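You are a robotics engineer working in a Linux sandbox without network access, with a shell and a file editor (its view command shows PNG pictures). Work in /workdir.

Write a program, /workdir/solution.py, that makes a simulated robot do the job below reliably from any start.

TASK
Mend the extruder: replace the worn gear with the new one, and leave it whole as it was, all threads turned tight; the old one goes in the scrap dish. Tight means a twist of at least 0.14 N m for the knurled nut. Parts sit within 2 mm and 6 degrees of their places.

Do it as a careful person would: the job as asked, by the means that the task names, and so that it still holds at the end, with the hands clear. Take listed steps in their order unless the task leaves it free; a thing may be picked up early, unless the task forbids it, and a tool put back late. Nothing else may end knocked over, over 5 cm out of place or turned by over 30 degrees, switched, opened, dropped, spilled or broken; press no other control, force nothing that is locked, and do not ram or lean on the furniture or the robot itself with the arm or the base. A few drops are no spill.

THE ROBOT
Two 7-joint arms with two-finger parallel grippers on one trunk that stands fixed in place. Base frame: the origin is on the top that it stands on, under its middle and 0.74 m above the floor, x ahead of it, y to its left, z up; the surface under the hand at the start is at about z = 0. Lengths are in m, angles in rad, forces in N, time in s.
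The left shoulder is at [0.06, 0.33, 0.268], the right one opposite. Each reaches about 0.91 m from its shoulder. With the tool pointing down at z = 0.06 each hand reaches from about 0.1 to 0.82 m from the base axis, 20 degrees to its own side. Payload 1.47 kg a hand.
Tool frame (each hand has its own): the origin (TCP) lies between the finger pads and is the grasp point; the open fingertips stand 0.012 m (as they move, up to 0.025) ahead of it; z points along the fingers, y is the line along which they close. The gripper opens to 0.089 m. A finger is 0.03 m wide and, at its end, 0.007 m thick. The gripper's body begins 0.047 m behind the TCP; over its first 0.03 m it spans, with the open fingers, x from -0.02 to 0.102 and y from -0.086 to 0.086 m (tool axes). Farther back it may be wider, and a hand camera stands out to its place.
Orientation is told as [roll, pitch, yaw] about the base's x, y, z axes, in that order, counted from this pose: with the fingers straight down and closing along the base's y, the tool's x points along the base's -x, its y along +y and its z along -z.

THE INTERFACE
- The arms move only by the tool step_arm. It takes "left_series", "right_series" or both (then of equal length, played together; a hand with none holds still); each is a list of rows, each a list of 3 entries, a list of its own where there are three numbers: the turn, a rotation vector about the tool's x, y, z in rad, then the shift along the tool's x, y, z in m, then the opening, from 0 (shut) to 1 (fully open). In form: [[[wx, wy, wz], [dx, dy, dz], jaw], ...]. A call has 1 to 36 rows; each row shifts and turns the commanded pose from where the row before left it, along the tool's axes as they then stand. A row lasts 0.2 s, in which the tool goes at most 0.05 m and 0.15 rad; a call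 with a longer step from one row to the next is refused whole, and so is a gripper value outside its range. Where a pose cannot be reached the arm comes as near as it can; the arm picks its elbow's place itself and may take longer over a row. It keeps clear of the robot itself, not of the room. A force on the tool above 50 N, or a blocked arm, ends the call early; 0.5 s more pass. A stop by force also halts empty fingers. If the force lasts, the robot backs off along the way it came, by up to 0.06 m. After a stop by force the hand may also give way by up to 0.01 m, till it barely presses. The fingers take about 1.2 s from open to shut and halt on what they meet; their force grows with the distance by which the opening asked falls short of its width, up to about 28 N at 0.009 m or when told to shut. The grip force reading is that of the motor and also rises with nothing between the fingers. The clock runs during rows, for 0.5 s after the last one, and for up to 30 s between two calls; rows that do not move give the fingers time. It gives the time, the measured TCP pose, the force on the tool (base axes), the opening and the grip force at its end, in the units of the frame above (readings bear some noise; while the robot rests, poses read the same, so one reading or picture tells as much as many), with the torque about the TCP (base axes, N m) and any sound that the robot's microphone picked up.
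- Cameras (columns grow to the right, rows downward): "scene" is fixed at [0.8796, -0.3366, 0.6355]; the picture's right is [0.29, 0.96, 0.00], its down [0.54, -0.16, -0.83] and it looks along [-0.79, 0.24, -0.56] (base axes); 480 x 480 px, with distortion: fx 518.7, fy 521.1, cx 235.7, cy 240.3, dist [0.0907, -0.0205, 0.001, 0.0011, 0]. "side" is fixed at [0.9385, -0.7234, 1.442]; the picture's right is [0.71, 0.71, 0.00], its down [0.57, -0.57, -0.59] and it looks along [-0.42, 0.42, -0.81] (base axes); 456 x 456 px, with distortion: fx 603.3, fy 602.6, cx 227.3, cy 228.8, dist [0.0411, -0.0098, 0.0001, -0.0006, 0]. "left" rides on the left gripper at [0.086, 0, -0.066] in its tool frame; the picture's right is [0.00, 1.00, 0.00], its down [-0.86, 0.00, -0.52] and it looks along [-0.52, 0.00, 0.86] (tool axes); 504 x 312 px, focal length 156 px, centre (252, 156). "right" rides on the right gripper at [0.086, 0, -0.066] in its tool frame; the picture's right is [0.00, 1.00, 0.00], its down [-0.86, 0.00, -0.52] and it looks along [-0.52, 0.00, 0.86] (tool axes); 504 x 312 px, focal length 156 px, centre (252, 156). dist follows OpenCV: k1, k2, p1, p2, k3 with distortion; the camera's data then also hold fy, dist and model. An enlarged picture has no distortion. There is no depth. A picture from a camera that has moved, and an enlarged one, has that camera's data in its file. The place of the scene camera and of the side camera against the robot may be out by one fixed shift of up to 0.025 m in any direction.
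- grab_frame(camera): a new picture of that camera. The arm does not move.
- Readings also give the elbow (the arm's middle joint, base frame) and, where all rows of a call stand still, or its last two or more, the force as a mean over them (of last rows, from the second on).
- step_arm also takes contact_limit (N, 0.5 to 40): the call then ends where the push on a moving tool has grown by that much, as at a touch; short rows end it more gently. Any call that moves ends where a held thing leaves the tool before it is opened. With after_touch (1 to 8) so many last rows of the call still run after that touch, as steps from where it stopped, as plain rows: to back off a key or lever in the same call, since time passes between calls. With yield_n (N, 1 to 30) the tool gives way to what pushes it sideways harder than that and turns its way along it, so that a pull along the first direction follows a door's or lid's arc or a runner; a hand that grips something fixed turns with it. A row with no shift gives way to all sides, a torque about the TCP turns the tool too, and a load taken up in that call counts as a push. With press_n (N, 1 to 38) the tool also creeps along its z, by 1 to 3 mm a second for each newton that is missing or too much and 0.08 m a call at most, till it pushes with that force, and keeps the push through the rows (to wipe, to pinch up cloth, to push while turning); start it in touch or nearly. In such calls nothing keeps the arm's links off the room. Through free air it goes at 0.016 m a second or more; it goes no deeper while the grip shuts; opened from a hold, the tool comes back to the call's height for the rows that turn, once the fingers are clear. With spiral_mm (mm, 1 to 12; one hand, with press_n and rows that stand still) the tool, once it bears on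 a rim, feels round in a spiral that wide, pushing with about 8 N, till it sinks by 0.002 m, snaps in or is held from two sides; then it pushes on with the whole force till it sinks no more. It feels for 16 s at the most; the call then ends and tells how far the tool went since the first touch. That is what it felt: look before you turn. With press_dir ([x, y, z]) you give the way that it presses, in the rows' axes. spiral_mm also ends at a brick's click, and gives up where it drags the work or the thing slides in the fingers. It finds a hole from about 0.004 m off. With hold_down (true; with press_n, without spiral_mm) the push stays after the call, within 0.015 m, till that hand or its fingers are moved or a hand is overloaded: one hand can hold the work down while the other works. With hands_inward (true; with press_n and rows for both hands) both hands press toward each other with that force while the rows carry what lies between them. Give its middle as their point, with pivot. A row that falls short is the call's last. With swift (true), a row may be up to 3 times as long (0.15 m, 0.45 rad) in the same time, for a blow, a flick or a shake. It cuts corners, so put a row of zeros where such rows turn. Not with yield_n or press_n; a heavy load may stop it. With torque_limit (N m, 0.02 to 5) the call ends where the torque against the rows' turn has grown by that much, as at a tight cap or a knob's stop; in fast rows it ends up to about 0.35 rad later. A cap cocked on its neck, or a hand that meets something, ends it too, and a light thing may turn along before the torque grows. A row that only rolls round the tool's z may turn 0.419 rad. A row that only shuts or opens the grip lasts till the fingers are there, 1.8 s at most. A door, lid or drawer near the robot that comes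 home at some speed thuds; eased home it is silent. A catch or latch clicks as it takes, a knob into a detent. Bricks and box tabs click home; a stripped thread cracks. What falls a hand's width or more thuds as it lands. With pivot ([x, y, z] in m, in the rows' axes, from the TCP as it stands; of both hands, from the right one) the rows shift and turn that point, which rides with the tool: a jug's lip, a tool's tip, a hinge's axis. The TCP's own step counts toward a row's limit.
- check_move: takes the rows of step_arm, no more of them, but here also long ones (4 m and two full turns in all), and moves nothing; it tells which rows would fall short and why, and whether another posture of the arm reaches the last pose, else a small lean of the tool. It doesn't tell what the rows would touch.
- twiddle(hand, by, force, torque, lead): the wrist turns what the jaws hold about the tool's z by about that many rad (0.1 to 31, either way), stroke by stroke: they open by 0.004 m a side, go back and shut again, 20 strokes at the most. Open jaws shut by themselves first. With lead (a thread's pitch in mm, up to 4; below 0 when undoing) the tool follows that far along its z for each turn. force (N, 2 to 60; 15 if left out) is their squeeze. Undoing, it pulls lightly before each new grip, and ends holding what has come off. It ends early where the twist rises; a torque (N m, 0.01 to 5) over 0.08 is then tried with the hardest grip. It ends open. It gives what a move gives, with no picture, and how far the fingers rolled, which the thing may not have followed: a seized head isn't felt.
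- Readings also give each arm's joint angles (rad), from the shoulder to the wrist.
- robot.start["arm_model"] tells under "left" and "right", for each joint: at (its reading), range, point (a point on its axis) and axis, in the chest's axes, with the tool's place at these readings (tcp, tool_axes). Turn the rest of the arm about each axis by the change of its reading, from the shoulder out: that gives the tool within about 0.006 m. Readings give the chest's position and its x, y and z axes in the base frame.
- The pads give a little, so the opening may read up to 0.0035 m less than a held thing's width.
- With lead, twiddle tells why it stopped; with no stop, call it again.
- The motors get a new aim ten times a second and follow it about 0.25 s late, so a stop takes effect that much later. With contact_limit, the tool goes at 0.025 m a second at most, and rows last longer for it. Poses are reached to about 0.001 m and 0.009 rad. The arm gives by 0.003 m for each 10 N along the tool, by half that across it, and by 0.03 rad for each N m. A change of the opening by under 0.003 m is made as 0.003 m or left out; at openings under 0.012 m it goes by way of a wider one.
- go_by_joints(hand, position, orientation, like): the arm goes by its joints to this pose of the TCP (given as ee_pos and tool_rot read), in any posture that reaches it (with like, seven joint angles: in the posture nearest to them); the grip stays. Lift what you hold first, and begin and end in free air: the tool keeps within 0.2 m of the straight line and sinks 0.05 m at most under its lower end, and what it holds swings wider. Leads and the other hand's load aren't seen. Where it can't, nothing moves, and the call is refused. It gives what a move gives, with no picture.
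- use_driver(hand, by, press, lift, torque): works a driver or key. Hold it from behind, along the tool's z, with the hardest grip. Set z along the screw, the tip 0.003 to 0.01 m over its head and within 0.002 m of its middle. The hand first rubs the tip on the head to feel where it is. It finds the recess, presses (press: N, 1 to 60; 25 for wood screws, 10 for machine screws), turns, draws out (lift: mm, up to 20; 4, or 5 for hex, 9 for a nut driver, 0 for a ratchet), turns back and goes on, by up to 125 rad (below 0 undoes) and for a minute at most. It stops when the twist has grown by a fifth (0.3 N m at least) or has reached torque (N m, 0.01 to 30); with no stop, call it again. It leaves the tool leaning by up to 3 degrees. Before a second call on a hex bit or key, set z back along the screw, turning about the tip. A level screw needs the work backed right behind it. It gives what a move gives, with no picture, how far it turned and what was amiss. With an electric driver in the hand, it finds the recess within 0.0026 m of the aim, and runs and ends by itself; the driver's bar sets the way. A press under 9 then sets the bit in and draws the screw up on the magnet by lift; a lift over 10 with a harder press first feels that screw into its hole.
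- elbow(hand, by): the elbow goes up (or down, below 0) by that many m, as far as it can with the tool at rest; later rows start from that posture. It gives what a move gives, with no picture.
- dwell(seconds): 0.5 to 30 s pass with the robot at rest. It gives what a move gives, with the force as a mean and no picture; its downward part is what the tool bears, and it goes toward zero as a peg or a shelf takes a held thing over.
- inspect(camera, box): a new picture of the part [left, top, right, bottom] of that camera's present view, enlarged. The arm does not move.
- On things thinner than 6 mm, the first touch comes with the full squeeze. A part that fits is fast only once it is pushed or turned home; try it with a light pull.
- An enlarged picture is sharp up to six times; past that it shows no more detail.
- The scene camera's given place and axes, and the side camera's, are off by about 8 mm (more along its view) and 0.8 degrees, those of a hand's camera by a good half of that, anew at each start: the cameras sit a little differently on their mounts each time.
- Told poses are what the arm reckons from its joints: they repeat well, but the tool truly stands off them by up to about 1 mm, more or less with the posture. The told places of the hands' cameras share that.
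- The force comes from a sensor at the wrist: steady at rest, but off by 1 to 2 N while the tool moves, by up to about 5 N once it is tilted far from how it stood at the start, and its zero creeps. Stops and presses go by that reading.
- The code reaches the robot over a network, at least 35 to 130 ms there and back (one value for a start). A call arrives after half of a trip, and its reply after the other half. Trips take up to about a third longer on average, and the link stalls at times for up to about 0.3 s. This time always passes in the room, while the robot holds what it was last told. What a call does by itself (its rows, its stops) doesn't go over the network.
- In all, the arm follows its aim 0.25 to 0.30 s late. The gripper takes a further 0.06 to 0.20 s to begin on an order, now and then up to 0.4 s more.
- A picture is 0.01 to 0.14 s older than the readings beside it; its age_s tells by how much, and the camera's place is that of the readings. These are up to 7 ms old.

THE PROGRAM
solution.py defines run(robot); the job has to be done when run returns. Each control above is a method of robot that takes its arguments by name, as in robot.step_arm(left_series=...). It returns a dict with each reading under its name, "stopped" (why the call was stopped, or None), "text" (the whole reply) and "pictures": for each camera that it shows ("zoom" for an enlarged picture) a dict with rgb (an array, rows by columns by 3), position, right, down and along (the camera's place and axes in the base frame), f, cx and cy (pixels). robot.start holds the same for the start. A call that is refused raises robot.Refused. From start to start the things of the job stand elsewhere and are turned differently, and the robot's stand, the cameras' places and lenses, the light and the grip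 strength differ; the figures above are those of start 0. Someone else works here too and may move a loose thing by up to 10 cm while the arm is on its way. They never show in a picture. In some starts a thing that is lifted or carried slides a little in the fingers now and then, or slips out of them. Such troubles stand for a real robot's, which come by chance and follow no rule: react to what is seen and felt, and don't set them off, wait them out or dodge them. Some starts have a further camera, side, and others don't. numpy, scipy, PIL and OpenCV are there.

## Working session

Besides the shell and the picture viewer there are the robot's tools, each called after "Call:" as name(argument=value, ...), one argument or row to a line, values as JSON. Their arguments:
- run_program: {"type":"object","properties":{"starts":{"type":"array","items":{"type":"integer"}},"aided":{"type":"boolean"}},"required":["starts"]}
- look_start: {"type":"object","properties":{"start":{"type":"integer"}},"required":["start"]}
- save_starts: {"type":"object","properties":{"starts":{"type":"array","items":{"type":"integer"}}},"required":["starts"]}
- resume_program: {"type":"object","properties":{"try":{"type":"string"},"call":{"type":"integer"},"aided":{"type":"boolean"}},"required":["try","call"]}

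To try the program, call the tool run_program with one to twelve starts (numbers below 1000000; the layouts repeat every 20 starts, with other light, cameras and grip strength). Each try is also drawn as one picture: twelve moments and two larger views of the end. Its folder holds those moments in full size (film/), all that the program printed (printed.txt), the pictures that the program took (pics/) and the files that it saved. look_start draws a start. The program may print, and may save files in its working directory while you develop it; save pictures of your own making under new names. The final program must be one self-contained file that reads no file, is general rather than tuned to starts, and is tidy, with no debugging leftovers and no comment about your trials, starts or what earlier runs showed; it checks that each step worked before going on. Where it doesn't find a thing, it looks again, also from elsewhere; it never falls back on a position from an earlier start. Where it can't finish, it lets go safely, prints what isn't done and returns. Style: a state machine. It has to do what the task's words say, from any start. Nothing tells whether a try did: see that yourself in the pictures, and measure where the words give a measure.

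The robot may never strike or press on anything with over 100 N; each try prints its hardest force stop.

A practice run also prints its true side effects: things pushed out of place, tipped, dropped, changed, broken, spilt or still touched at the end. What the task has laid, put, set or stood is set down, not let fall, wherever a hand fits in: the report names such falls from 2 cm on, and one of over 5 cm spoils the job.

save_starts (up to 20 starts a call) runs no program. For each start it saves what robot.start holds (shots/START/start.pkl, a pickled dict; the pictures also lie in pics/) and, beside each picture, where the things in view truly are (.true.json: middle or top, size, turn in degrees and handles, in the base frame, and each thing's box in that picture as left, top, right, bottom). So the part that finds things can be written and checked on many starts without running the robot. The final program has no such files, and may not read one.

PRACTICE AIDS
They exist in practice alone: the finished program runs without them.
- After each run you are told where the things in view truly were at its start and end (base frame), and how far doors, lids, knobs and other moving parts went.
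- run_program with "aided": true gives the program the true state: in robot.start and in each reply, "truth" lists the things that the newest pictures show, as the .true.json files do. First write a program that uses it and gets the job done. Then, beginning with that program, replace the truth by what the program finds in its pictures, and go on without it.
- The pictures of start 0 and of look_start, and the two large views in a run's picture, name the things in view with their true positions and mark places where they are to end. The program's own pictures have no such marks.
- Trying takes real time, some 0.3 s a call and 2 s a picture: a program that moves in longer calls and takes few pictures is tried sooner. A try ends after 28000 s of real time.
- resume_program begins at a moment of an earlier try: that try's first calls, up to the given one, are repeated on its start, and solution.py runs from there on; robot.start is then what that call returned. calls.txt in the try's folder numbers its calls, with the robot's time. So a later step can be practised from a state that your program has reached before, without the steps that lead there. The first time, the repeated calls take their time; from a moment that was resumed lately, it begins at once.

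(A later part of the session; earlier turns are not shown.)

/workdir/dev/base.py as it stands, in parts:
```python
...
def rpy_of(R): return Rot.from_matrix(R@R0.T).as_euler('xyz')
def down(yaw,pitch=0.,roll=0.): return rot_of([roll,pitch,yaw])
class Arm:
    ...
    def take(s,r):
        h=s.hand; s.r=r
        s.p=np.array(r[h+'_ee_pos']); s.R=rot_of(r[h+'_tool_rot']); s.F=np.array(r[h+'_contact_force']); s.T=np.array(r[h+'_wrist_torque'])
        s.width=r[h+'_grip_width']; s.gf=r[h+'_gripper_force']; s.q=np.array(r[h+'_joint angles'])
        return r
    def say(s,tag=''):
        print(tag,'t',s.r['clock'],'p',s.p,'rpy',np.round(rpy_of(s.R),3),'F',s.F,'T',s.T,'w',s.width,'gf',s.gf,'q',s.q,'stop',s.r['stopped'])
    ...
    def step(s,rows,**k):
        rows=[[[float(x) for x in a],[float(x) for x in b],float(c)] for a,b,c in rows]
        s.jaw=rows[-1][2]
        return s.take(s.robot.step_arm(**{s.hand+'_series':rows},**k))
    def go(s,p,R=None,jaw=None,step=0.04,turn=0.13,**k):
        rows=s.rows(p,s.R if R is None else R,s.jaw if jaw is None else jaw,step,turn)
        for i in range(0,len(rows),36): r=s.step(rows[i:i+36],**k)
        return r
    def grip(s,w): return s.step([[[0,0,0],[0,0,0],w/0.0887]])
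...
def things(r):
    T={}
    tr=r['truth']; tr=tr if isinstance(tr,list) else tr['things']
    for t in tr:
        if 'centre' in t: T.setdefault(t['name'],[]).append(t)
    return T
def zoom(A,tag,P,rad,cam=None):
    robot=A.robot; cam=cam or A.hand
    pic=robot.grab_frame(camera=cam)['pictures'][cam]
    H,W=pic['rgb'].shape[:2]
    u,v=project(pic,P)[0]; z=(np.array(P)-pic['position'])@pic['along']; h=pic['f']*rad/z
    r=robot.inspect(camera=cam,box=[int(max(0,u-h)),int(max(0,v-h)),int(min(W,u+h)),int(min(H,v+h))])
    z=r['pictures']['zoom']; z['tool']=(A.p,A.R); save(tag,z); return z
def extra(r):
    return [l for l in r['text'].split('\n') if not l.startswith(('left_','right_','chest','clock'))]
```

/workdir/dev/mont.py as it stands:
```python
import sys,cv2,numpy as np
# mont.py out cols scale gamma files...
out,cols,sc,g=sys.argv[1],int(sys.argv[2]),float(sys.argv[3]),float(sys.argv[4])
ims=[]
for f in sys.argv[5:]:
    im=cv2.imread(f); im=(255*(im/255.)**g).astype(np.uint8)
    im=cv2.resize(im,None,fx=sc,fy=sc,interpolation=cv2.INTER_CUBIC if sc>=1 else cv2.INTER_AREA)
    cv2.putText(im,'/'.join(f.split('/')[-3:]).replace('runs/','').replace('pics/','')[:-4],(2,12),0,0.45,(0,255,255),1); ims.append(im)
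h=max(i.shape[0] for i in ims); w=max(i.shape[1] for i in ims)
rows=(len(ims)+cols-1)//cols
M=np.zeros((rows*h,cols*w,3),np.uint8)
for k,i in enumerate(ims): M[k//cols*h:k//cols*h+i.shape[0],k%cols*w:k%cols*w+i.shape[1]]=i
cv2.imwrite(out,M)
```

```bash
cd /workdir; tail -3 runs/004_start0/calls.txt; cat runs/005_start0/printed.txt | cut -c1-300;  python3 dev/mont.py dev/m.png 2 1.8 0.6 runs/005_start0/c?.png
```

```text
56 237.4 s grab_frame
57 237.6 s inspect
58 237.7 s grab_frame
up t 239.0 p [ 0.2557 -0.1138  0.1529] rpy [0.024 0.018 2.793] F [-0.1  0.1 -0.1] T [-0.02 -0.04 -0.01] w 0.022 gf 27.8 q [ 0.712  0.133  0.454  2.131 -0.072  0.864  0.857] stop None
[([0.282, -0.184, 0.09], 110.0, 0), ([0.256, -0.114, 0.13], 69.0, 1)]
 t 243.8 p [ 0.3598 -0.0808  0.1599] rpy [ 0.    -0.002  0.351] F [-0.2  0.5 -0.4] T [-0.08 -0.07  0.  ] w 0.022 gf 27.8 q [ 0.386  0.239  0.59   1.995 -0.164  0.955 -1.731] stop None
0 1 [ 0.3598 -0.0806  0.1597] [ 0.    -0.001  0.354] [ 0.386  0.237  0.59   1.995 -0.164  0.955 -1.73 ]
0 1 [ 0.3598 -0.0806  0.1597] [ 0.    -0.001  0.354] [ 0.386  0.237  0.59   1.995 -0.164  0.955 -1.73 ]
0 1 [ 0.3588 -0.0803  0.1594] [ 0.    -0.001  0.354] [ 0.386  0.236  0.59   1.998 -0.162  0.953 -1.73 ]
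0 1 [ 0.3589 -0.0803  0.1595] [ 0.    -0.001  0.354] [ 0.386  0.236  0.59   1.998 -0.162  0.953 -1.73 ]
0 1 [ 0.3589 -0.0803  0.1595] [ 0.    -0.001  0.354] [ 0.386  0.236  0.59   1.998 -0.162  0.953 -1.73 ]
0 1 [ 0.3589 -0.0803  0.1595] [ 0.    -0.001  0.354] [ 0.386  0.236  0.59   1.998 -0.162  0.953 -1.73 ]
0 -1 [ 0.3589 -0.0803  0.1595] [ 0.    -0.001  0.354] [ 0.386  0.236  0.59   1.998 -0.162  0.953 -1.73 ]
0 -1 [ 0.3589 -0.0803  0.1595] [ 0.    -0.001  0.354] [ 0.386  0.236  0.59   1.998 -0.162  0.953 -1.73 ]
0 -1 [ 0.3589 -0.0803  0.1595] [ 0.    -0.001  0.354] [ 0.386  0.236  0.59   1.998 -0.162  0.953 -1.73 ]
0 -1 [ 0.3589 -0.0803  0.1595] [ 0.    -0.001  0.354] [ 0.386  0.236  0.59   1.998 -0.162  0.953 -1.73 ]
0 -1 [ 0.3598 -0.0804  0.1595] [ 0.002 -0.001  0.354] [ 0.386  0.239  0.59   1.995 -0.164  0.953 -1.73 ]
0 -1 [ 0.3597 -0.0804  0.1594] [ 0.    -0.001  0.354] [ 0.386  0.239  0.59   1.995 -0.164  0.953 -1.73 ]
1 1 [ 0.3598 -0.0804  0.1595] [ 0.    -0.001  0.354] [ 0.386  0.239  0.59   1.995 -0.164  0.953 -1.73 ]
1 1 [ 0.3599 -0.0796  0.1603] [ 0.002 -0.001  0.354] [ 0.384  0.234  0.59   1.997 -0.162  0.955 -1.733]
1 1 [ 0.3599 -0.0797  0.1603] [ 0.    -0.001  0.354] [ 0.384  0.236  0.59   1.997 -0.162  0.955 -1.733]
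1 1 [ 0.3588 -0.0791  0.1601] [ 0.002 -0.001  0.354] [ 0.384  0.232  0.592  2.002 -0.161  0.953 -1.731]
1 1 [ 0.3589 -0.0792  0.1603] [ 0.    -0.001  0.354] [ 0.384  0.232  0.59   2.    -0.161  0.953 -1.733]
1 1 [ 0.3588 -0.0792  0.1603] [ 0.002 -0.001  0.354] [ 0.384  0.232  0.59   2.    -0.161  0.953 -1.733]
1 -1 [ 0.3588 -0.0792  0.1603] [ 0.    -0.001  0.354] [ 0.384  0.232  0.59   2.    -0.161  0.953 -1.733]
1 -1 [ 0.3588 -0.0792  0.1603] [ 0.    -0.001  0.354] [ 0.384  0.232  0.59   2.    -0.161  0.953 -1.733]
1 -1 [ 0.3588 -0.0792  0.1603] [ 0.    -0.001  0.354] [ 0.384  0.232  0.59   2.    -0.161  0.953 -1.733]
1 -1 [ 0.36   -0.0798  0.1599] [ 0.    -0.001  0.354] [ 0.384  0.236  0.59   1.997 -0.162  0.955 -1.733]
1 -1 [ 0.3599 -0.0798  0.1599] [ 0.    -0.001  0.354] [ 0.384  0.236  0.59   1.998 -0.162  0.955 -1.733]
1 -1 [ 0.3599 -0.0797  0.1599] [ 0.    -0.001  0.354] [ 0.384  0.236  0.59   1.998 -0.162  0.955 -1.733]
2 1 [ 0.3599 -0.0798  0.1599] [ 0.    -0.001  0.354] [ 0.384  0.236  0.59   1.998 -0.162  0.955 -1.733]
2 1 [ 0.3599 -0.0797  0.1599] [ 0.    -0.001  0.354] [ 0.384  0.236  0.59   1.998 -0.162  0.955 -1.733]
2 1 [ 0.3595 -0.0807  0.1591] [ 0.    -0.001  0.354] [ 0.387  0.239  0.59   1.997 -0.164  0.951 -1.728]
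2 1 [ 0.3596 -0.0806  0.1592] [ 0.    -0.001  0.354] [ 0.386  0.239  0.59   1.997 -0.164  0.951 -1.73 ]
2 1 [ 0.3595 -0.0806  0.1591] [ 0.    -0.001  0.354] [ 0.386  0.239  0.59   1.997 -0.164  0.951 -1.73 ]
2 1 [ 0.3595 -0.0806  0.1591] [ 0.    -0.001  0.354] [ 0.386  0.239  0.59   1.997 -0.164  0.951 -1.73 ]
2 -1 [ 0.3595 -0.0806  0.1591] [ 0.    -0.001  0.354] [ 0.386  0.239  0.59   1.997 -0.164  0.951 -1.73 ]
2 -1 [ 0.3595 -0.0806  0.1591] [ 0.    -0.001  0.354] [ 0.386  0.239  0.59   1.997 -0.164  0.951 -1.73 ]
2 -1 [ 0.3595 -0.0806  0.1591] [ 0.    -0.001  0.354] [ 0.386  0.239  0.59   1.997 -0.164  0.951 -1.73 ]
2 -1 [ 0.3595 -0.0806  0.1591] [ 0.    -0.001  0.354] [ 0.386  0.239  0.59   1.997 -0.164  0.951 -1.73 ]
2 -1 [ 0.3599 -0.0795  0.1597] [ 0.002 -0.001  0.354] [ 0.384  0.236  0.59   1.998 -0.162  0.953 -1.731]
2 -1 [ 0.3599 -0.0796  0.1597] [ 0.    -0.001  0.354] [ 0.384  0.236  0.59   1.998 -0.162  0.953 -1.731]
still [ 0.3599 -0.0796  0.1597] [ 0.    -0.001  0.354] [ 0.384  0.236  0.59   1.998 -0.162  0.953 -1.731]
still [ 0.3599 -0.0796  0.1597] [ 0.    -0.001  0.354] [ 0.384  0.236  0.59   1.998 -0.162  0.953 -1.731]
still [ 0.3599 -0.0796  0.1597] [ 0.    -0.001  0.354] [ 0.384  0.236  0.59   1.998 -0.162  0.953 -1.731]
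dwell [ 0.3599 -0.0796  0.1597] [ 0.    -0.001  0.354] [ 0.384  0.236  0.59   1.998 -0.162  0.953 -1.731] [-0.1  0.2 -0.3]
dwell [ 0.3599 -0.0796  0.1597] [ 0.    -0.001  0.354] [ 0.384  0.236  0.59   1.998 -0.162  0.953 -1.731] [-0.1  0.4 -0.5]
dwell [ 0.3599 -0.0796  0.1597] [ 0.    -0.001  0.354] [ 0.384  0.236  0.59   1.998 -0.162  0.953 -1.731] [ 0.1  0.3 -0.5]
back [ 0.3594 -0.0799  0.1599] [ 0.002 -0.002  0.353] [ 0.384  0.236  0.592  1.997 -0.162  0.955 -1.731]
      [ 0.3596 -0.08    0.1601] [ 0.    -0.002  0.355] [ 0.384  0.236  0.592  1.997 -0.162  0.955 -1.731]
back [ 0.3593 -0.0806  0.1599] [-0.    -0.002  0.353] [ 0.384  0.237  0.592  1.997 -0.164  0.953 -1.731]
      [ 0.3598 -0.0801  0.1599] [ 0.    -0.002  0.354] [ 0.384  0.237  0.592  1.997 -0.164  0.953 -1.73 ]
back [ 0.3593 -0.0799  0.1603] [ 0.002 -0.002  0.354] [ 0.384  0.236  0.592  1.997 -0.162  0.955 -1.731]
      [ 0.3594 -0.0798  0.1605] [ 0.    -0.002  0.354] [ 0.382  0.236  0.592  1.997 -0.162  0.955 -1.731]
back [ 0.3588 -0.0803  0.16  ] [ 0.002 -0.002  0.352] [ 0.382  0.237  0.593  1.998 -0.164  0.953 -1.73 ]
      [ 0.359  -0.08    0.1598] [ 0.    -0.002  0.354] [ 0.382  0.236  0.593  1.998 -0.164  0.953 -1.73 ]
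back [ 0.3591 -0.0803  0.1606] [ 0.002 -0.002  0.354] [ 0.382  0.236  0.593  1.997 -0.164  0.955 -1.73 ]
      [ 0.3591 -0.0801  0.1605] [ 0.    -0.002  0.354] [ 0.382  0.236  0.593  1.997 -0.162  0.955 -1.73 ]
back [ 0.3587 -0.0802  0.1591] [ 0.002 -0.002  0.353] [ 0.38   0.237  0.595  2.    -0.164  0.953 -1.728]
      [ 0.3593 -0.0804  0.1604] [ 0.    -0.002  0.354] [ 0.38   0.237  0.595  1.997 -0.164  0.955 -1.73 ]
back [ 0.3599 -0.0799  0.1597] [ 0.002 -0.002  0.354] [ 0.38   0.237  0.595  1.997 -0.166  0.955 -1.73 ]
      [ 0.36   -0.0797  0.1596] [ 0.002 -0.002  0.354] [ 0.38   0.237  0.595  1.997 -0.164  0.953 -1.73 ]
back [ 0.3598 -0.0801  0.1596] [ 0.    -0.002  0.352] [ 0.379  0.237  0.597  1.997 -0.164  0.953 -1.73 ]
      [ 0.36   -0.0799  0.1596] [ 0.    -0.002  0.354] [ 0.38   0.237  0.595  1.997 -0.166  0.953 -1.73 ]
{'position': array([ 0.278 , -0.11  ,  0.2251]), 'right': array([-0.3442,  0.9389,  0.002 ]), 'down': array([0.8022, 0.293 , 0.5201]), 'along': array([ 0.4877,  0.1806, -0.8541]), 'f': 155.6, 'cx': 252.0, 'cy': 156.0, 'age_s': 0.034}
{'position': array([ 0.278 , -0.11  ,  0.2251]), 'right': array([-0.3442,  0.9389,  0.002 ]), 'down': array([0.8023, 0.293 , 0.5201]), 'along': array([ 0.4876,  0.1806, -0.8541]), 'f': 155.6, 'cx': 252.0, 'cy': 156.0, 'age_s': 0.054}
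{'position': array([ 0.278, -0.11 ,  0.225]), 'right': array([-0.3442,  0.9389,  0.002 ]), 'down': array([0.8023, 0.293 , 0.5201]), 'along': array([ 0.4876,  0.1806, -0.8541]), 'f': 155.6, 'cx': 252.0, 'cy': 156.0, 'age_s': 0.028}
```

View /workdir/dev/m.png

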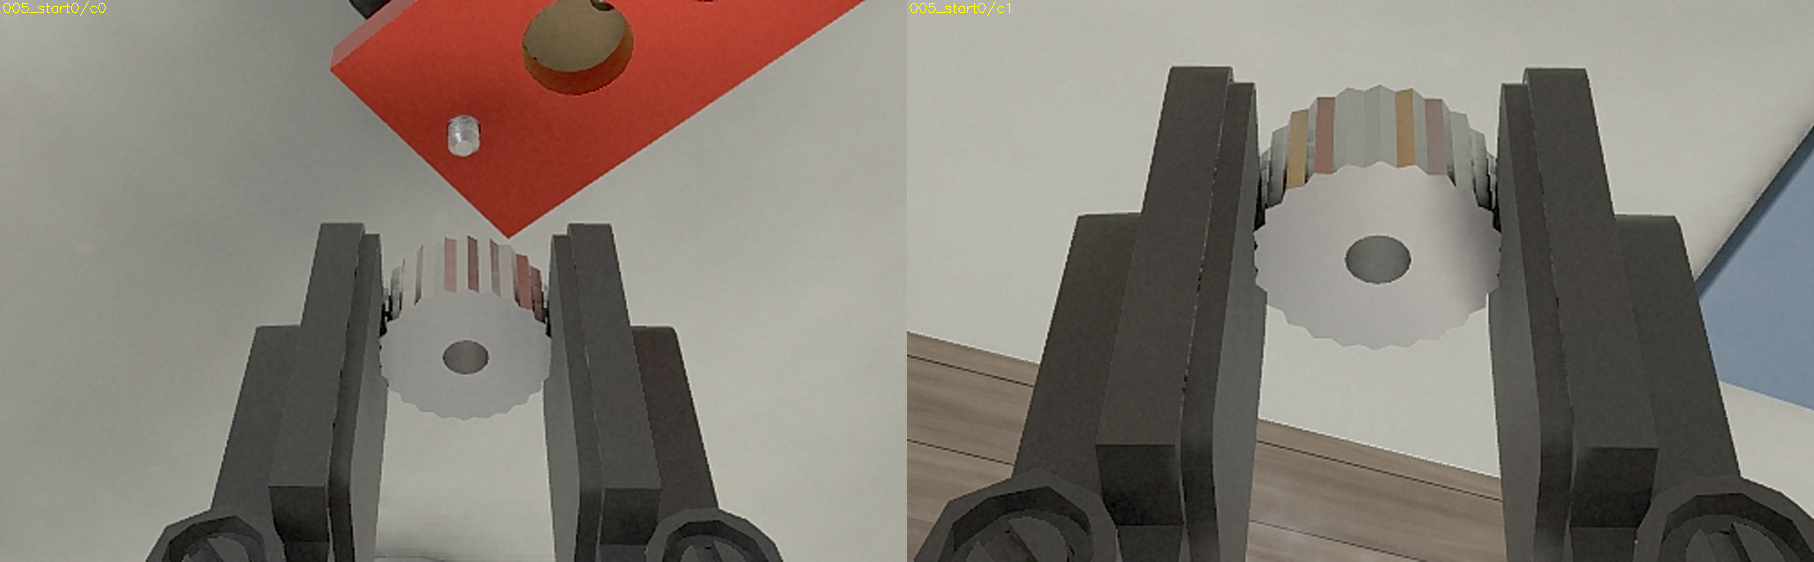

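```bash
cd /workdir; cat > dev/e4.py <<'EOF'
def tip(w): return np.interp(w,[0,.01,.022,.034,.046,.055,.07,.0887],[.0248,.0253,.0255,.0249,.0239,.0224,.0191,.0127])
def tr(A,n): 
    r=A.robot.grab_frame(camera='scene'); return [(t['centre'],t['yaw'],t['tilt']) for t in things(r).get(n,[])]
def run(robot):
    A=Arm(robot,'left'); B=Arm(robot,'right')
    A.jaw=0
    R=down(0.35)
    def put(xy,z0,w):
        A.go([xy[0],xy[1],0.16],R); A.go([xy[0],xy[1],z0+0.008],R); A.go([xy[0],xy[1],z0-0.01],R,step=0.002,contact_limit=3); A.say('put')
        A.grip(w); A.go([xy[0],xy[1],0.16],R)
    put([0.42,-0.05],0.028,0.036)
    n=[0.282,-0.184]
    A.go([n[0],n[1],0.16],R); A.go([n[0],n[1],0.112],R,step=0.005,contact_limit=5); A.say()
    for i in range(6):
        r=A.take(robot.twiddle(hand='left',by=-20.0,lead=-0.8)); A.say('tw'); print(extra(r), tr(A,'knurled nut'))
        if A.gf>5: break
    A.jaw=0
    A.go(A.p+[0,0,0.03],step=0.01); A.say('up')
    A.go([0.42,-0.11,0.16],down(-1 if rpy_of(A.R)[2]<-1.4 else 1.5))
    put([0.42,-0.11],0.028,0.036)
    print(tr(A,'knurled nut'),tr(A,'extruder cover'))
    c=np.array(tr(A,'extruder cover')[0][0])
    R=down(np.radians(110))
    A.go([c[0],c[1],0.16],R,jaw=0.07/0.0887); zoom(A,'d0',c,0.06)
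    A.go([c[0],c[1],0.074+tip(.046)],R,step=0.005,contact_limit=5); A.say()
    A.grip(0); A.say('cover'); zoom(A,'d1',c,0.06)
    A.go(A.p+[0,0,0.02],step=0.002,contact_limit=8); A.say('lift')
    A.go(A.p+[0,0,0.03]); zoom(A,'d2',c,0.06)
    print(tr(A,'extruder cover'),tr(A,'extruder'))
    A.go([0.40,-0.22,0.16],R); zoom(A,'d3',A.p-[0,0,0.02],0.06)
    put([0.40,-0.22],0.024,0.07)
    print(tr(A,'extruder cover'),tr(A,'extruder'))
    g=np.array([0.267,-0.144,0.07]); A.grip(0.0887)
    for i,(yaw,pitch) in enumerate([(1.92,0),(1.92,0.55),(0.35,0.55),(0.35,0),(0.35,-0.3),(3.49,0),(3.49,-0.4)]):
        R=down(yaw,pitch)
        along=R@np.array([-0.52,0,0.86]); 
        cam=g-along*0.17
        p=cam-R@np.array([0.086,0,-0.066])
        p[2]=max(p[2],0.13)
        A.go([p[0],p[1],0.18],R); A.go(p,R); A.say(i)
        zoom(A,f'v{i}',g,0.045)
        A.go([p[0],p[1],0.18],R)
EOF
cat dev/base.py dev/e4.py > solution.py; grep -n "" runs/005_start0/calls.txt | sed -n 58,68p
```

```text
58:58 237.7 s grab_frame
59:59 239.0 s step_arm
60:60 239.1 s grab_frame
61:61 239.3 s inspect
62:62 243.8 s step_arm
63:63 243.9 s grab_frame
64:64 244.0 s inspect
65:65 244.9 s step_arm
66:66 245.8 s step_arm
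67:67 246.7 s step_arm
68:68 247.5 s step_arm
```

Call:
resume_program(
  try="005_start0",
  call=64,
  aided=true,
)

```text
start 0: the program ran to its end; ended at 509 s after 85 calls; force stops 0; side effects: none; picture: runs/006_start0/film.png
truly, at the start (base frame, m): extruder middle [0.271, -0.154, 0.045], turned 110.0 degrees; new gear middle [0.434, 0.093, 0.015], turned 76.0 degrees; extruder cover middle [0.269, -0.15, 0.08], turned 110.0 degrees; knurled nut middle [0.282, -0.185, 0.09], turned 110.0 degrees; knurled nut middle [0.257, -0.115, 0.09], turned 110.0 degrees; worn gear middle [0.267, -0.145, 0.067], turned 110.0 degrees; scrap dish top [0.332, 0.079, 0.01], turned 135.0 degrees; parts board middle [0.409, 0.098, 0.009], turned 87.0 degrees; scrap dish middle [0.332, 0.079, 0.017], turned -45.0 degrees
truly, at the end (base frame, m): extruder middle [0.27, -0.153, 0.045], turned 110.0 degrees; new gear middle [0.434, 0.093, 0.015], turned 76.0 degrees; extruder cover middle [0.269, -0.15, 0.08], turned 110.0 degrees; knurled nut middle [0.367, -0.165, 0.007], turned -105.0 degrees; knurled nut middle [0.419, -0.05, 0.007], turned -71.0 degrees; worn gear middle [0.267, -0.144, 0.067], turned 110.0 degrees; scrap dish top [0.332, 0.079, 0.01], turned 135.0 degrees; scrap dish middle [0.332, 0.079, 0.017], turned -45.0 degrees; parts board middle [0.409, 0.098, 0.009], turned 87.0 degrees
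  0.984  2.744] stop None
put t 448.0 p [ 0.4054 -0.1107  0.1288] rpy [ 0.007  0.012 -0.256] F [ 0.2  0.6 -0.3] T [-0.1   0.01  0.  ] w 0.022 gf 27.6 q [ 1.852  1.62  -1.888  1.682  1.578  1.902  3.061] stop None
[([0.367, -0.165, 0.007], -105.0, 0), ([0.419, -0.05, 0.007], -71.0, 0)] [([0.269, -0.15, 0.08], 110.0, 0)]
 t 453.1 p [ 0.4048 -0.1092  0.1289] rpy [ 0.009  0.01  -0.256] F [-0.1  0.6 -0.1] T [-0.09 -0.05  0.  ] w 0.0699 gf 0.0 q [ 1.841  1.662 -1.923  1.689  1.614  1.941  3.06 ] stop None
cover t 455.0 p [ 0.4047 -0.1093  0.1287] rpy [ 0.007  0.012 -0.256] F [-0.1  0.7 -0.1] T [-0.1  -0.03 -0.01] w 0.0 gf 23.0 q [ 1.841  1.66  -1.922  1.689  1.613  1.941  3.06 ] stop None
lift t 458.0 p [ 0.4048 -0.1101  0.1493] rpy [ 0.007  0.012 -0.256] F [ 0.2  0.4 -0.1] T [-0.04  0.02  0.  ] w 0.0 gf 22.5 q [ 1.829  1.621 -1.944  1.663  1.58   1.958  3.061] stop None
[([0.269, -0.15, 0.08], 110.0, 0)] [([0.27, -0.153, 0.045], 110.0, 0)]
put t 484.4 p [ 0.3839 -0.1158  0.1566] rpy [ 0.033  0.026 -0.29 ] F [ 0.2  0.6 -0.2] T [-0.1   0.01  0.  ] w 0.0 gf 22.7 q [ 1.845  1.662 -2.007  1.655  1.593  2.035  3.056] stop None
[([0.269, -0.15, 0.08], 110.0, 0)] [([0.27, -0.153, 0.045], 110.0, 0)]
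0 t 490.4 p [ 0.3839 -0.1158  0.1575] rpy [ 0.033  0.026 -0.29 ] F [ 0.   0.7 -0.2] T [-0.11 -0.03  0.  ] w 0.0887 gf 0.0 q [ 1.843  1.66  -2.007  1.655  1.592  2.035  3.058] stop None
1 t 493.3 p [ 0.3839 -0.1158  0.1575] rpy [ 0.033  0.026 -0.29 ] F [ 0.1  0.8 -0.5] T [-0.11 -0.01  0.  ] w 0.0887 gf 0.1 q [ 1.843  1.66  -2.007  1.655  1.592  2.035  3.058] stop None
2 t 496.2 p [ 0.3839 -0.1158  0.1575] rpy [ 0.033  0.026 -0.29 ] F [ 0.   0.6 -0.2] T [-0.1  -0.02 -0.01] w 0.0887 gf 0.1 q [ 1.843  1.66  -2.007  1.655  1.592  2.035  3.058] stop None
3 t 499.1 p [ 0.3839 -0.1158  0.1575] rpy [ 0.033  0.026 -0.29 ] F [ 0.   0.6 -0.4] T [-0.1  -0.02  0.  ] w 0.0887 gf 0.1 q [ 1.843  1.66  -2.007  1.655  1.592  2.035  3.058] stop None
4 t 502.0 p [ 0.3839 -0.1158  0.1575] rpy [ 0.033  0.026 -0.29 ] F [ 0.1  0.5 -0.5] T [-0.07 -0.01  0.  ] w 0.0887 gf 0.1 q [ 1.843  1.66  -2.007  1.655  1.592  2.035  3.058] stop None
5 t 504.9 p [ 0.3839 -0.1158  0.1575] rpy [ 0.033  0.026 -0.29 ] F [-0.1  0.7 -0.4] T [-0.1  -0.04 -0.01] w 0.0887 gf 0.1 q [ 1.843  1.66  -2.007  1.655  1.592  2.035  3.058] stop None
6 t 507.9 p [ 0.3839 -0.1158  0.1575] rpy [ 0.033  0.026 -0.29 ] F [ 0.   0.9 -0.4] T [-0.14 -0.03  0.  ] w 0.0887 gf 0.1 q [ 1.843  1.66  -2.007  1.655  1.592  2.035  3.058] stop None
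```

```bash
cd /workdir; head -30 runs/006_start0/printed.txt | cut -c1-250;  python3 dev/mont.py dev/m.png 3 1.3 0.6 runs/006_start0/[dv]?.png
```

```text
put t 248.3 p [ 0.4198 -0.0504  0.0296] rpy [-0.005  0.001  0.356] F [0.2 0.1 0.3] T [-0.02 -0.02  0.  ] w 0.022 gf 27.9 q [ 0.379  0.524  0.45   2.019 -0.354  0.67  -1.73 ] stop stopped in row 5 (left hand): the force on the tool changed by as much 
 t 255.4 p [ 0.2818 -0.1838  0.1115] rpy [-0.     0.002  0.351] F [ 0.   0.  -0.3] T [-0.01 -0.02  0.  ] w 0.0359 gf 0.1 q [ 0.637  0.503  0.602  1.813 -0.344  0.932 -1.4  ] stop None
tw t 321.4 p [ 0.2815 -0.1843  0.1137] rpy [-0.005 -0.009 -1.113] F [ 0.1  0.3 -0.3] T [-0.05 -0.01  0.  ] w 0.0329 gf 0.0 q [ 1.529  0.45  -0.414  1.829  0.232  0.901  3.035] stop None
['fingers rolled: -17.453', 'strokes: 6'] [([0.282, -0.184, 0.093], 27.0, 0), ([0.419, -0.05, 0.007], -71.0, 0)]
tw t 394.8 p [ 0.2816 -0.1845  0.1159] rpy [ 0.011 -0.007 -1.211] F [ 0.1  0.1 -0.3] T [-0.02 -0.01  0.  ] w 0.0329 gf 0.0 q [ 1.286  0.419 -0.133  1.829  0.056  0.892  3.06 ] stop None
['fingers rolled: -15.708', 'strokes: 6'] [([0.282, -0.184, 0.095], -159.0, 0), ([0.419, -0.05, 0.007], -71.0, 0)]
tw t 424.8 p [ 0.2813 -0.1841  0.1212] rpy [ 0.007  0.    -1.559] F [-0.3  0.3 -0.6] T [-0.05 -0.06 -0.02] w 0.022 gf 28.2 q [ 1.199  0.41  -0.037  1.82   0.01   0.909  2.742] stop it has come off its thread and is still held
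['fingers rolled: -5.934', 'strokes: 3', 'stopped: it has come off its thread and is still held'] [([0.282, -0.185, 0.1], -179.0, 1), ([0.419, -0.05, 0.007], -71.0, 0)]
up t 426.2 p [ 0.2813 -0.1837  0.1515] rpy [ 0.007  0.    -1.559] F [-0.1  0.6 -0.6] T [-0.09 -0.03 -0.02] w 0.022 gf 28.2 q [ 1.199  0.368 -0.037  1.787  0.007  0.984  2.744] stop None
put t 448.0 p [ 0.4054 -0.1107  0.1288] rpy [ 0.007  0.012 -0.256] F [ 0.2  0.6 -0.3] T [-0.1   0.01  0.  ] w 0.022 gf 27.6 q [ 1.852  1.62  -1.888  1.682  1.578  1.902  3.061] stop None
[([0.367, -0.165, 0.007], -105.0, 0), ([0.419, -0.05, 0.007], -71.0, 0)] [([0.269, -0.15, 0.08], 110.0, 0)]
 t 453.1 p [ 0.4048 -0.1092  0.1289] rpy [ 0.009  0.01  -0.256] F [-0.1  0.6 -0.1] T [-0.09 -0.05  0.  ] w 0.0699 gf 0.0 q [ 1.841  1.662 -1.923  1.689  1.614  1.941  3.06 ] stop None
cover t 455.0 p [ 0.4047 -0.1093  0.1287] rpy [ 0.007  0.012 -0.256] F [-0.1  0.7 -0.1] T [-0.1  -0.03 -0.01] w 0.0 gf 23.0 q [ 1.841  1.66  -1.922  1.689  1.613  1.941  3.06 ] stop None
lift t 458.0 p [ 0.4048 -0.1101  0.1493] rpy [ 0.007  0.012 -0.256] F [ 0.2  0.4 -0.1] T [-0.04  0.02  0.  ] w 0.0 gf 22.5 q [ 1.829  1.621 -1.944  1.663  1.58   1.958  3.061] stop None
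[([0.269, -0.15, 0.08], 110.0, 0)] [([0.27, -0.153, 0.045], 110.0, 0)]
put t 484.4 p [ 0.3839 -0.1158  0.1566] rpy [ 0.033  0.026 -0.29 ] F [ 0.2  0.6 -0.2] T [-0.1   0.01  0.  ] w 0.0 gf 22.7 q [ 1.845  1.662 -2.007  1.655  1.593  2.035  3.056] stop None
[([0.269, -0.15, 0.08], 110.0, 0)] [([0.27, -0.153, 0.045], 110.0, 0)]
0 t 490.4 p [ 0.3839 -0.1158  0.1575] rpy [ 0.033  0.026 -0.29 ] F [ 0.   0.7 -0.2] T [-0.11 -0.03  0.  ] w 0.0887 gf 0.0 q [ 1.843  1.66  -2.007  1.655  1.592  2.035  3.058] stop None
1 t 493.3 p [ 0.3839 -0.1158  0.1575] rpy [ 0.033  0.026 -0.29 ] F [ 0.1  0.8 -0.5] T [-0.11 -0.01  0.  ] w 0.0887 gf 0.1 q [ 1.843  1.66  -2.007  1.655  1.592  2.035  3.058] stop None
2 t 496.2 p [ 0.3839 -0.1158  0.1575] rpy [ 0.033  0.026 -0.29 ] F [ 0.   0.6 -0.2] T [-0.1  -0.02 -0.01] w 0.0887 gf 0.1 q [ 1.843  1.66  -2.007  1.655  1.592  2.035  3.058] stop None
3 t 499.1 p [ 0.3839 -0.1158  0.1575] rpy [ 0.033  0.026 -0.29 ] F [ 0.   0.6 -0.4] T [-0.1  -0.02  0.  ] w 0.0887 gf 0.1 q [ 1.843  1.66  -2.007  1.655  1.592  2.035  3.058] stop None
4 t 502.0 p [ 0.3839 -0.1158  0.1575] rpy [ 0.033  0.026 -0.29 ] F [ 0.1  0.5 -0.5] T [-0.07 -0.01  0.  ] w 0.0887 gf 0.1 q [ 1.843  1.66  -2.007  1.655  1.592  2.035  3.058] stop None
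5 t 504.9 p [ 0.3839 -0.1158  0.1575] rpy [ 0.033  0.026 -0.29 ] F [-0.1  0.7 -0.4] T [-0.1  -0.04 -0.01] w 0.0887 gf 0.1 q [ 1.843  1.66  -2.007  1.655  1.592  2.035  3.058] stop None
6 t 507.9 p [ 0.3839 -0.1158  0.1575] rpy [ 0.033  0.026 -0.29 ] F [ 0.   0.9 -0.4] T [-0.14 -0.03  0.  ] w 0.0887 gf 0.1 q [ 1.843  1.66  -2.007  1.655  1.592  2.035  3.058] stop None
```

View /workdir/dev/m.png

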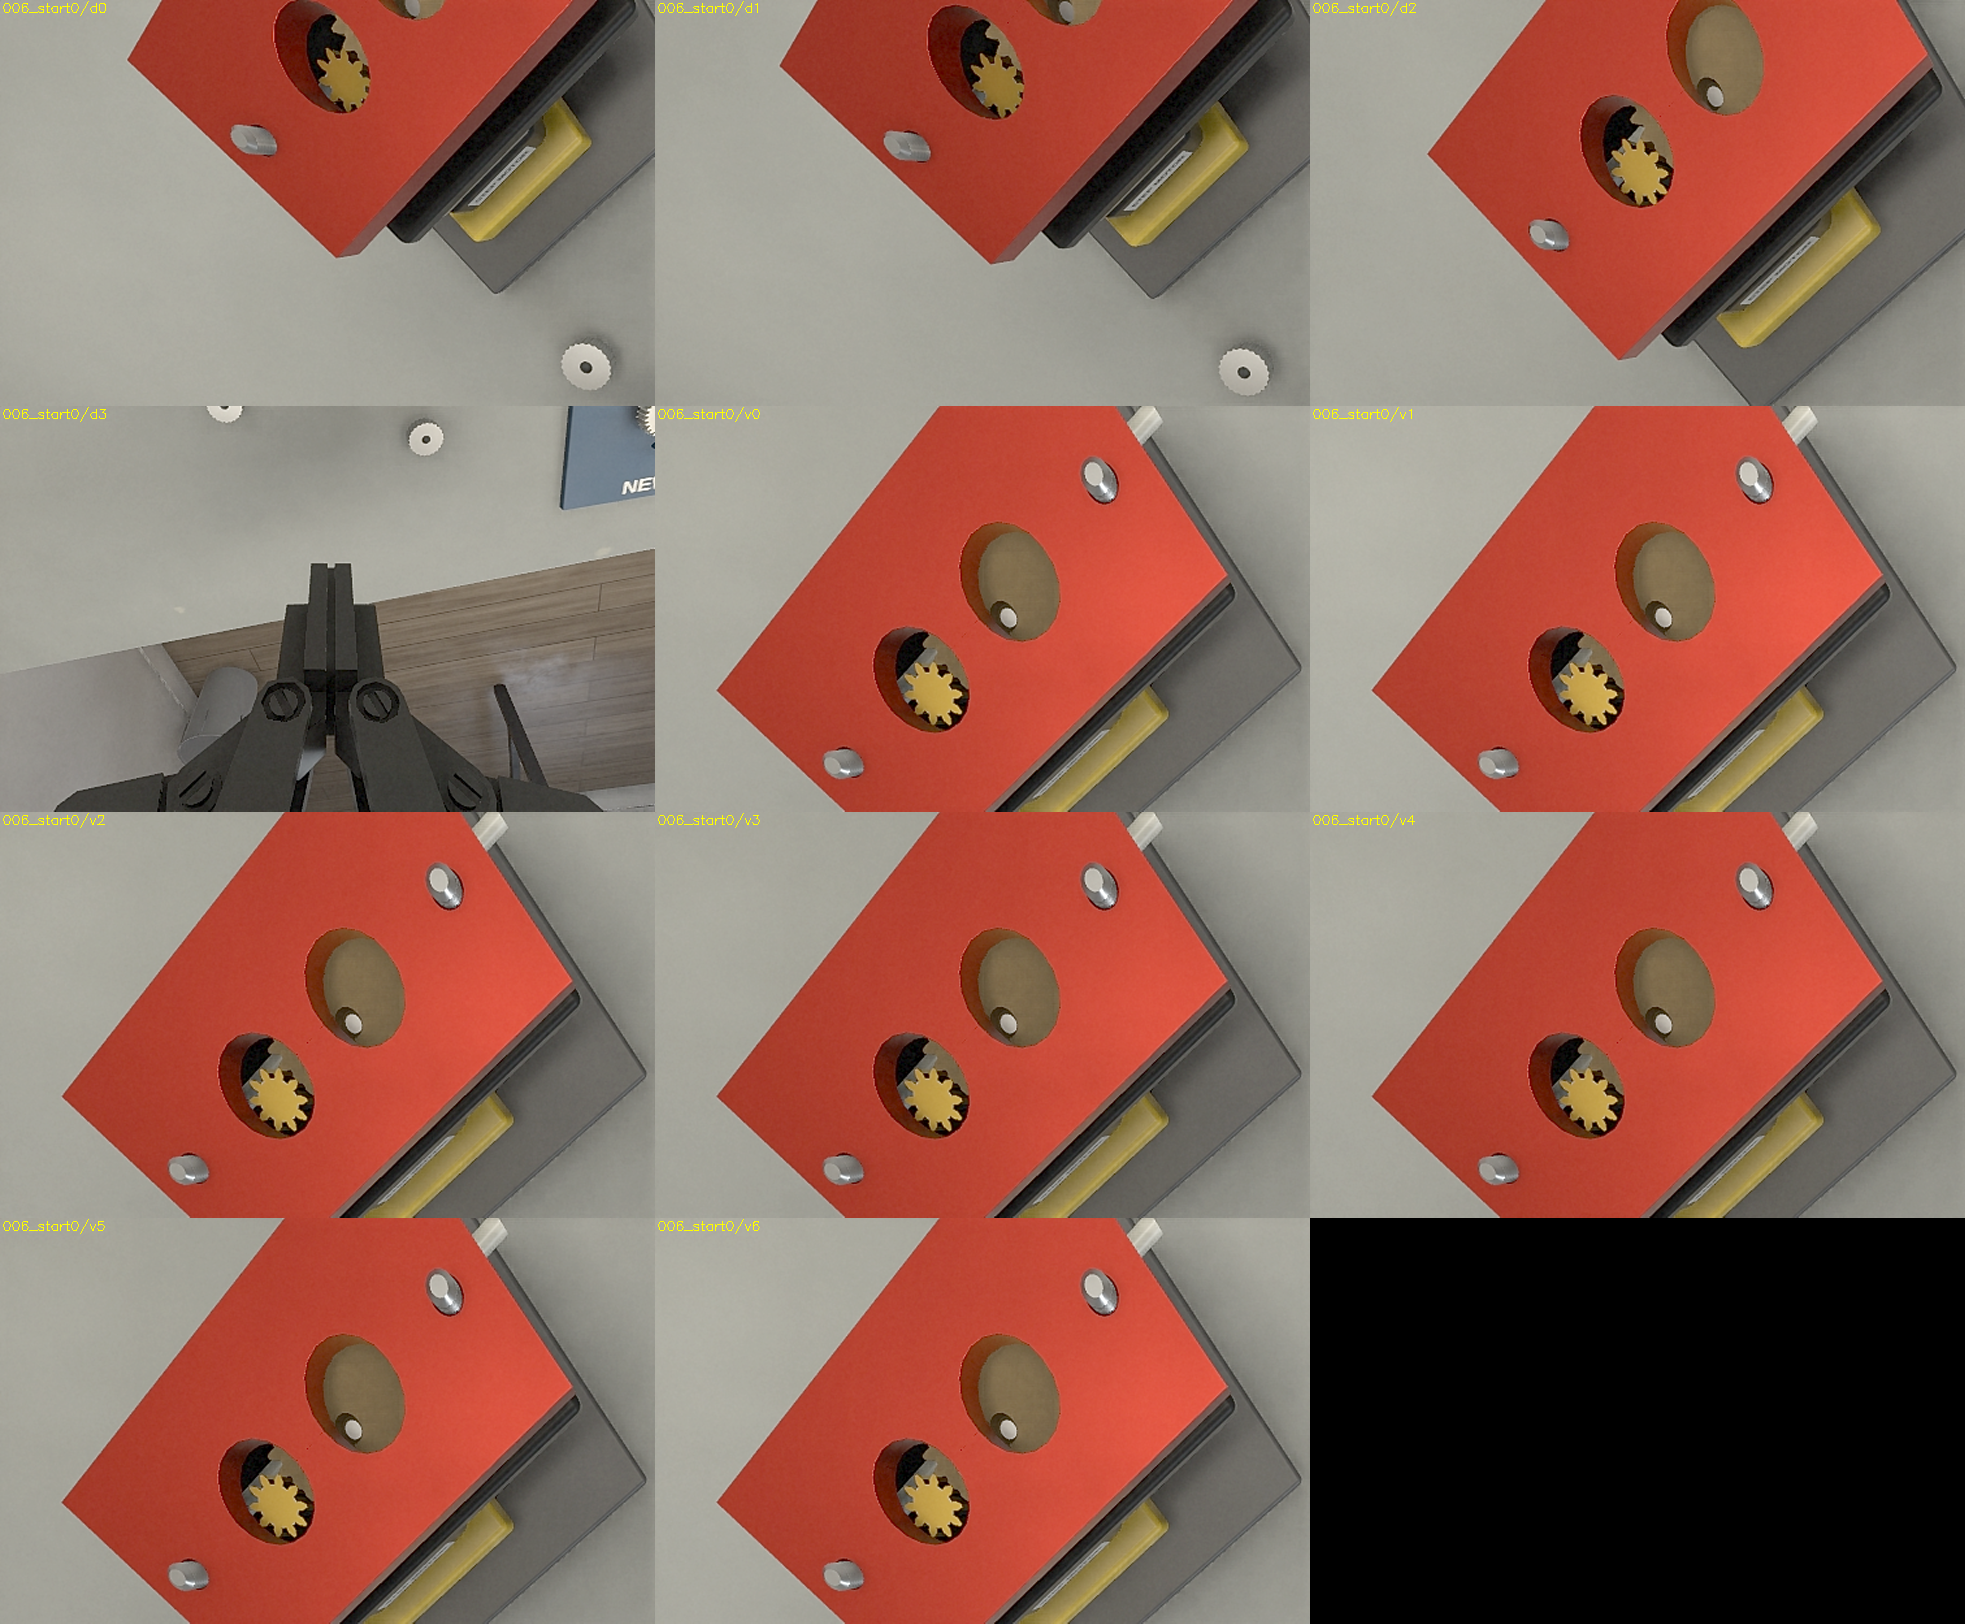

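```bash
cd /workdir; cat >> dev/base.py <<'EOF'
def tip(w): return np.interp(w,[0,.01,.022,.034,.046,.055,.07,.0887],[.0248,.0253,.0255,.0249,.0239,.0224,.0191,.0127])
def tr(A,n,cam='scene'): 
    r=A.robot.grab_frame(camera=cam); return [(t['centre'],t['yaw'],t['tilt']) for t in things(r).get(n,[])]
def yaw_of(R): return np.arctan2(-R[0,1],R[1,1])
def az(A,p): return np.arctan2(p[1]-(0.33 if A.hand=='left' else -0.33),p[0]-0.06)
def travel(A,p,yaw,pitch=0.,jaw=None,**k):
    rel0=np.pi+A.q[6]*(1 if A.hand=='left' else -1)
    y0=yaw_of(A.R); y0+=2*np.pi*np.round((az(A,A.p)+rel0-y0)/2/np.pi)
    y1=az(A,p)+(yaw-az(A,p))%(2*np.pi)
    t0=Rot.from_matrix(down(y0).T@A.R).as_rotvec(); t1=Rot.from_matrix(down(y1).T@down(y1,pitch)).as_rotvec()
    d=np.array(p)-A.p
    n=int(max(1,np.ceil(np.linalg.norm(d)/0.04),np.ceil((abs(y1-y0)+np.linalg.norm(t1-t0))/0.14)))
    Rs=[down(y0+(y1-y0)*i/n)@Rot.from_rotvec(t0+(t1-t0)*i/n).as_matrix() for i in range(n+1)]
    rows=[[Rot.from_matrix(Rs[i].T@Rs[i+1]).as_rotvec(),Rs[i].T@d/n,A.jaw if jaw is None else jaw] for i in range(n)]
    for i in range(0,n,36): A.step(rows[i:i+36],**k)
EOF
cat > dev/e5.py <<'EOF'
def run(robot):
    A=Arm(robot,'left'); B=Arm(robot,'right')
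    A.jaw=0; A.say()
    R=down(0.35)
    def put(xy,z0,w,yaw):
        R=down(yaw)
        travel(A,[xy[0],xy[1],0.16],yaw); A.say('over')
        t0=time.time(); r=A.take(robot.elbow(hand='left',by=0.2)); A.say('elbow'); print(extra(r),time.time()-t0)
        A.go([xy[0],xy[1],z0+0.008],R); A.go([xy[0],xy[1],z0-0.01],R,step=0.002,contact_limit=3); A.say('put')
        A.grip(w); A.go([xy[0],xy[1],0.16],R)
    put([0.42,-0.11],0.028,0.036,1.92)
    print(tr(A,'knurled nut'),tr(A,'extruder cover'))
    c=np.array(tr(A,'extruder cover')[0][0])
    R=down(np.radians(110))
    travel(A,[c[0],c[1],0.16],1.92,jaw=0.07/0.0887); zoom(A,'d0',c,0.06)
    A.go([c[0],c[1],0.074+tip(.046)],R,step=0.005,contact_limit=5); A.say()
    A.grip(0); A.say('cover'); zoom(A,'d1',c,0.06)
    A.go(A.p+[0,0,0.02],step=0.002,contact_limit=8); A.say('lift')
    A.go(A.p+[0,0,0.03]); zoom(A,'d2',c,0.06)
    print(tr(A,'extruder cover'),tr(A,'extruder'))
    A.go([0.40,-0.22,0.16],R); zoom(A,'d3',A.p-[0,0,0.02],0.06)
    put([0.40,-0.22],0.024,0.07,1.92)
    print(tr(A,'extruder cover'),tr(A,'extruder'))
    g=np.array([0.267,-0.144,0.07]); A.grip(0.0887)
    for i,(yaw,pitch) in enumerate([(1.92,0),(1.92,0.55),(0.35,0.55),(0.35,0),(0.35,-0.3),(3.49,0),(3.49,-0.4)]):
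        R=down(yaw,pitch)
        along=R@np.array([-0.52,0,0.86]); 
        cam=g-along*0.15
        p=cam-R@np.array([0.086,0,-0.066])
        p[2]=max(p[2],0.115)
        travel(A,[p[0],p[1],0.16],yaw,pitch); A.go(p,R); A.say(i)
        zoom(A,f'v{i}',g,0.04)
        A.go([p[0],p[1],0.16],R)
EOF
(echo "import time"; cat dev/base.py dev/e5.py) > solution.py; sed -n 76,90p runs/006_start0/calls.txt
```

```text
76 424.8 s twiddle
77 425.0 s grab_frame
78 426.2 s step_arm
79 427.9 s step_arm
80 430.8 s step_arm
81 432.5 s step_arm
82 440.3 s step_arm
83 448.0 s step_arm
84 449.2 s step_arm
85 450.1 s step_arm
86 450.2 s grab_frame
87 450.4 s grab_frame
88 450.5 s grab_frame
89 451.9 s step_arm
90 452.1 s grab_frame
```

Call:
resume_program(
  try="006_start0",
  call=78,
  aided=true,
)

```text
start 0: the program ran to its end; ended at 494 s after 69 calls; force stops 0; side effects: none; picture: runs/007_start0/film.png
truly, at the start (base frame, m): extruder middle [0.271, -0.154, 0.045], turned 110.0 degrees; new gear middle [0.434, 0.093, 0.015], turned 76.0 degrees; extruder cover middle [0.269, -0.15, 0.08], turned 110.0 degrees; knurled nut middle [0.282, -0.185, 0.09], turned 110.0 degrees; knurled nut middle [0.257, -0.115, 0.09], turned 110.0 degrees; worn gear middle [0.267, -0.145, 0.067], turned 110.0 degrees; scrap dish top [0.332, 0.079, 0.01], turned 135.0 degrees; parts board middle [0.409, 0.098, 0.009], turned 87.0 degrees; scrap dish middle [0.332, 0.079, 0.017], turned -45.0 degrees
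truly, at the end (base frame, m): extruder middle [0.27, -0.153, 0.045], turned 110.0 degrees; new gear middle [0.434, 0.093, 0.015], turned 76.0 degrees; extruder cover middle [0.399, -0.218, 0.004], turned 110.0 degrees; knurled nut middle [0.419, -0.109, 0.007], turned 20.0 degrees; knurled nut middle [0.419, -0.05, 0.007], turned -71.0 degrees; worn gear middle [0.267, -0.144, 0.067], turned 110.0 degrees; scrap dish top [0.332, 0.079, 0.01], turned 135.0 degrees; scrap dish middle [0.332, 0.079, 0.017], turned -45.0 degrees; parts board middle [0.409, 0.098, 0.009], turned 87.0 degrees
.01  0.01] w 0.046 gf 27.3 q [ 0.794  0.368  0.389  1.991 -0.183  0.815  0.068] stop None
lift t 448.9 p [ 0.269  -0.1507  0.1179] rpy [0.003 0.002 1.922] F [ 0.4  0.3 -1. ] T [-0.05  0.02  0.  ] w 0.046 gf 27.6 q [ 0.787  0.332  0.4    1.977 -0.164  0.862  0.054] stop None
[([0.269, -0.15, 0.129], 110.0, 0)] [([0.27, -0.153, 0.045], 110.0, 0)]
over t 453.0 p [ 0.4002 -0.2196  0.1601] rpy [-0.002  0.003  1.92 ] F [-0.2  0.6 -0.8] T [-0.09 -0.05 -0.01] w 0.046 gf 27.3 q [ 0.794  0.696  0.333  1.285 -0.229  1.194 -0.084] stop None
elbow t 453.9 p [ 0.4001 -0.2197  0.1601] rpy [-0.002  0.003  1.92 ] F [-0.2  0.7 -0.7] T [-0.08 -0.04 -0.01] w 0.046 gf 27.3 q [ 0.794  0.696  0.333  1.285 -0.229  1.194 -0.084] stop None
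['left hand out of reach, approached as far as the arm can: row 1'] 1.737511157989502
put t 457.5 p [ 0.4004 -0.2196  0.0238] rpy [0.   0.   1.92] F [-0.2  0.5 -0.1] T [-0.11 -0.05 -0.02] w 0.046 gf 27.2 q [ 0.806  0.871  0.291  1.389 -0.281  0.923 -0.052] stop stopped in row 6 (left hand): the force on the tool changed by as much as was asked; the commanded pose now lies on the row's line, as far along as the tool got
[([0.399, -0.218, 0.004], 110.0, 0)] [([0.27, -0.153, 0.045], 110.0, 0)]
0 t 464.6 p [ 0.2638 -0.1371  0.1337] rpy [0.   0.   1.92] F [-0.2  0.5 -0.6] T [-0.07 -0.04 -0.02] w 0.0883 gf 0.1 q [ 0.761  0.264  0.422  2.021 -0.138  0.885  0.037] stop None
1 t 468.3 p [ 0.2535 -0.1076  0.1193] rpy [0.007 0.552 1.916] F [ 0.3  0.3 -0.9] T [-0.08 -0.02 -0.03] w 0.0883 gf 0.1 q [ 0.859  0.037  0.417  2.59   0.75  -0.045 -0.717] stop None
2 t 473.8 p [ 0.3041 -0.1305  0.1193] rpy [0.002 0.547 0.347] F [ 0.2  0.3 -0.3] T [-0.04  0.03  0.02] w 0.0883 gf 0.0 q [ 0.848  0.431  0.04   1.829  0.548  1.143 -2.208] stop None
3 t 477.5 p [ 0.2745 -0.1418  0.134 ] rpy [0.002 0.    0.349] F [ 0.3  0.3 -0.3] T [-0.04  0.02 -0.01] w 0.0883 gf 0.1 q [ 1.112  0.267  0.035  1.986 -0.01   0.89  -1.641] stop None
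4 t 481.1 p [ 0.2565 -0.1477  0.1319] rpy [ 0.004 -0.297  0.351] F [-0.3  0.3 -0.6] T [-0.04 -0.07 -0.02] w 0.0883 gf 0.1 q [ 1.312  0.284 -0.026  1.981 -0.363  0.932 -1.278] stop None
5 t 488.8 p [ 0.26   -0.1468  0.1327] rpy [-0.004  0.    -2.787] F [-0.1  0.3 -0.3] T [-0.04 -0.03  0.  ] w 0.0883 gf 0.0 q [ 1.511  0.284 -0.36   1.988  0.126  0.894  1.44 ] stop None
6 t 492.4 p [ 0.2836 -0.1371  0.13  ] rpy [ 0.    -0.404 -2.789] F [ 0.   0.6 -0.8] T [-0.1   0.01  0.03] w 0.0883 gf 0.0 q [ 1.248  0.356 -0.304  1.901  0.565  1.084  0.993] stop None
```

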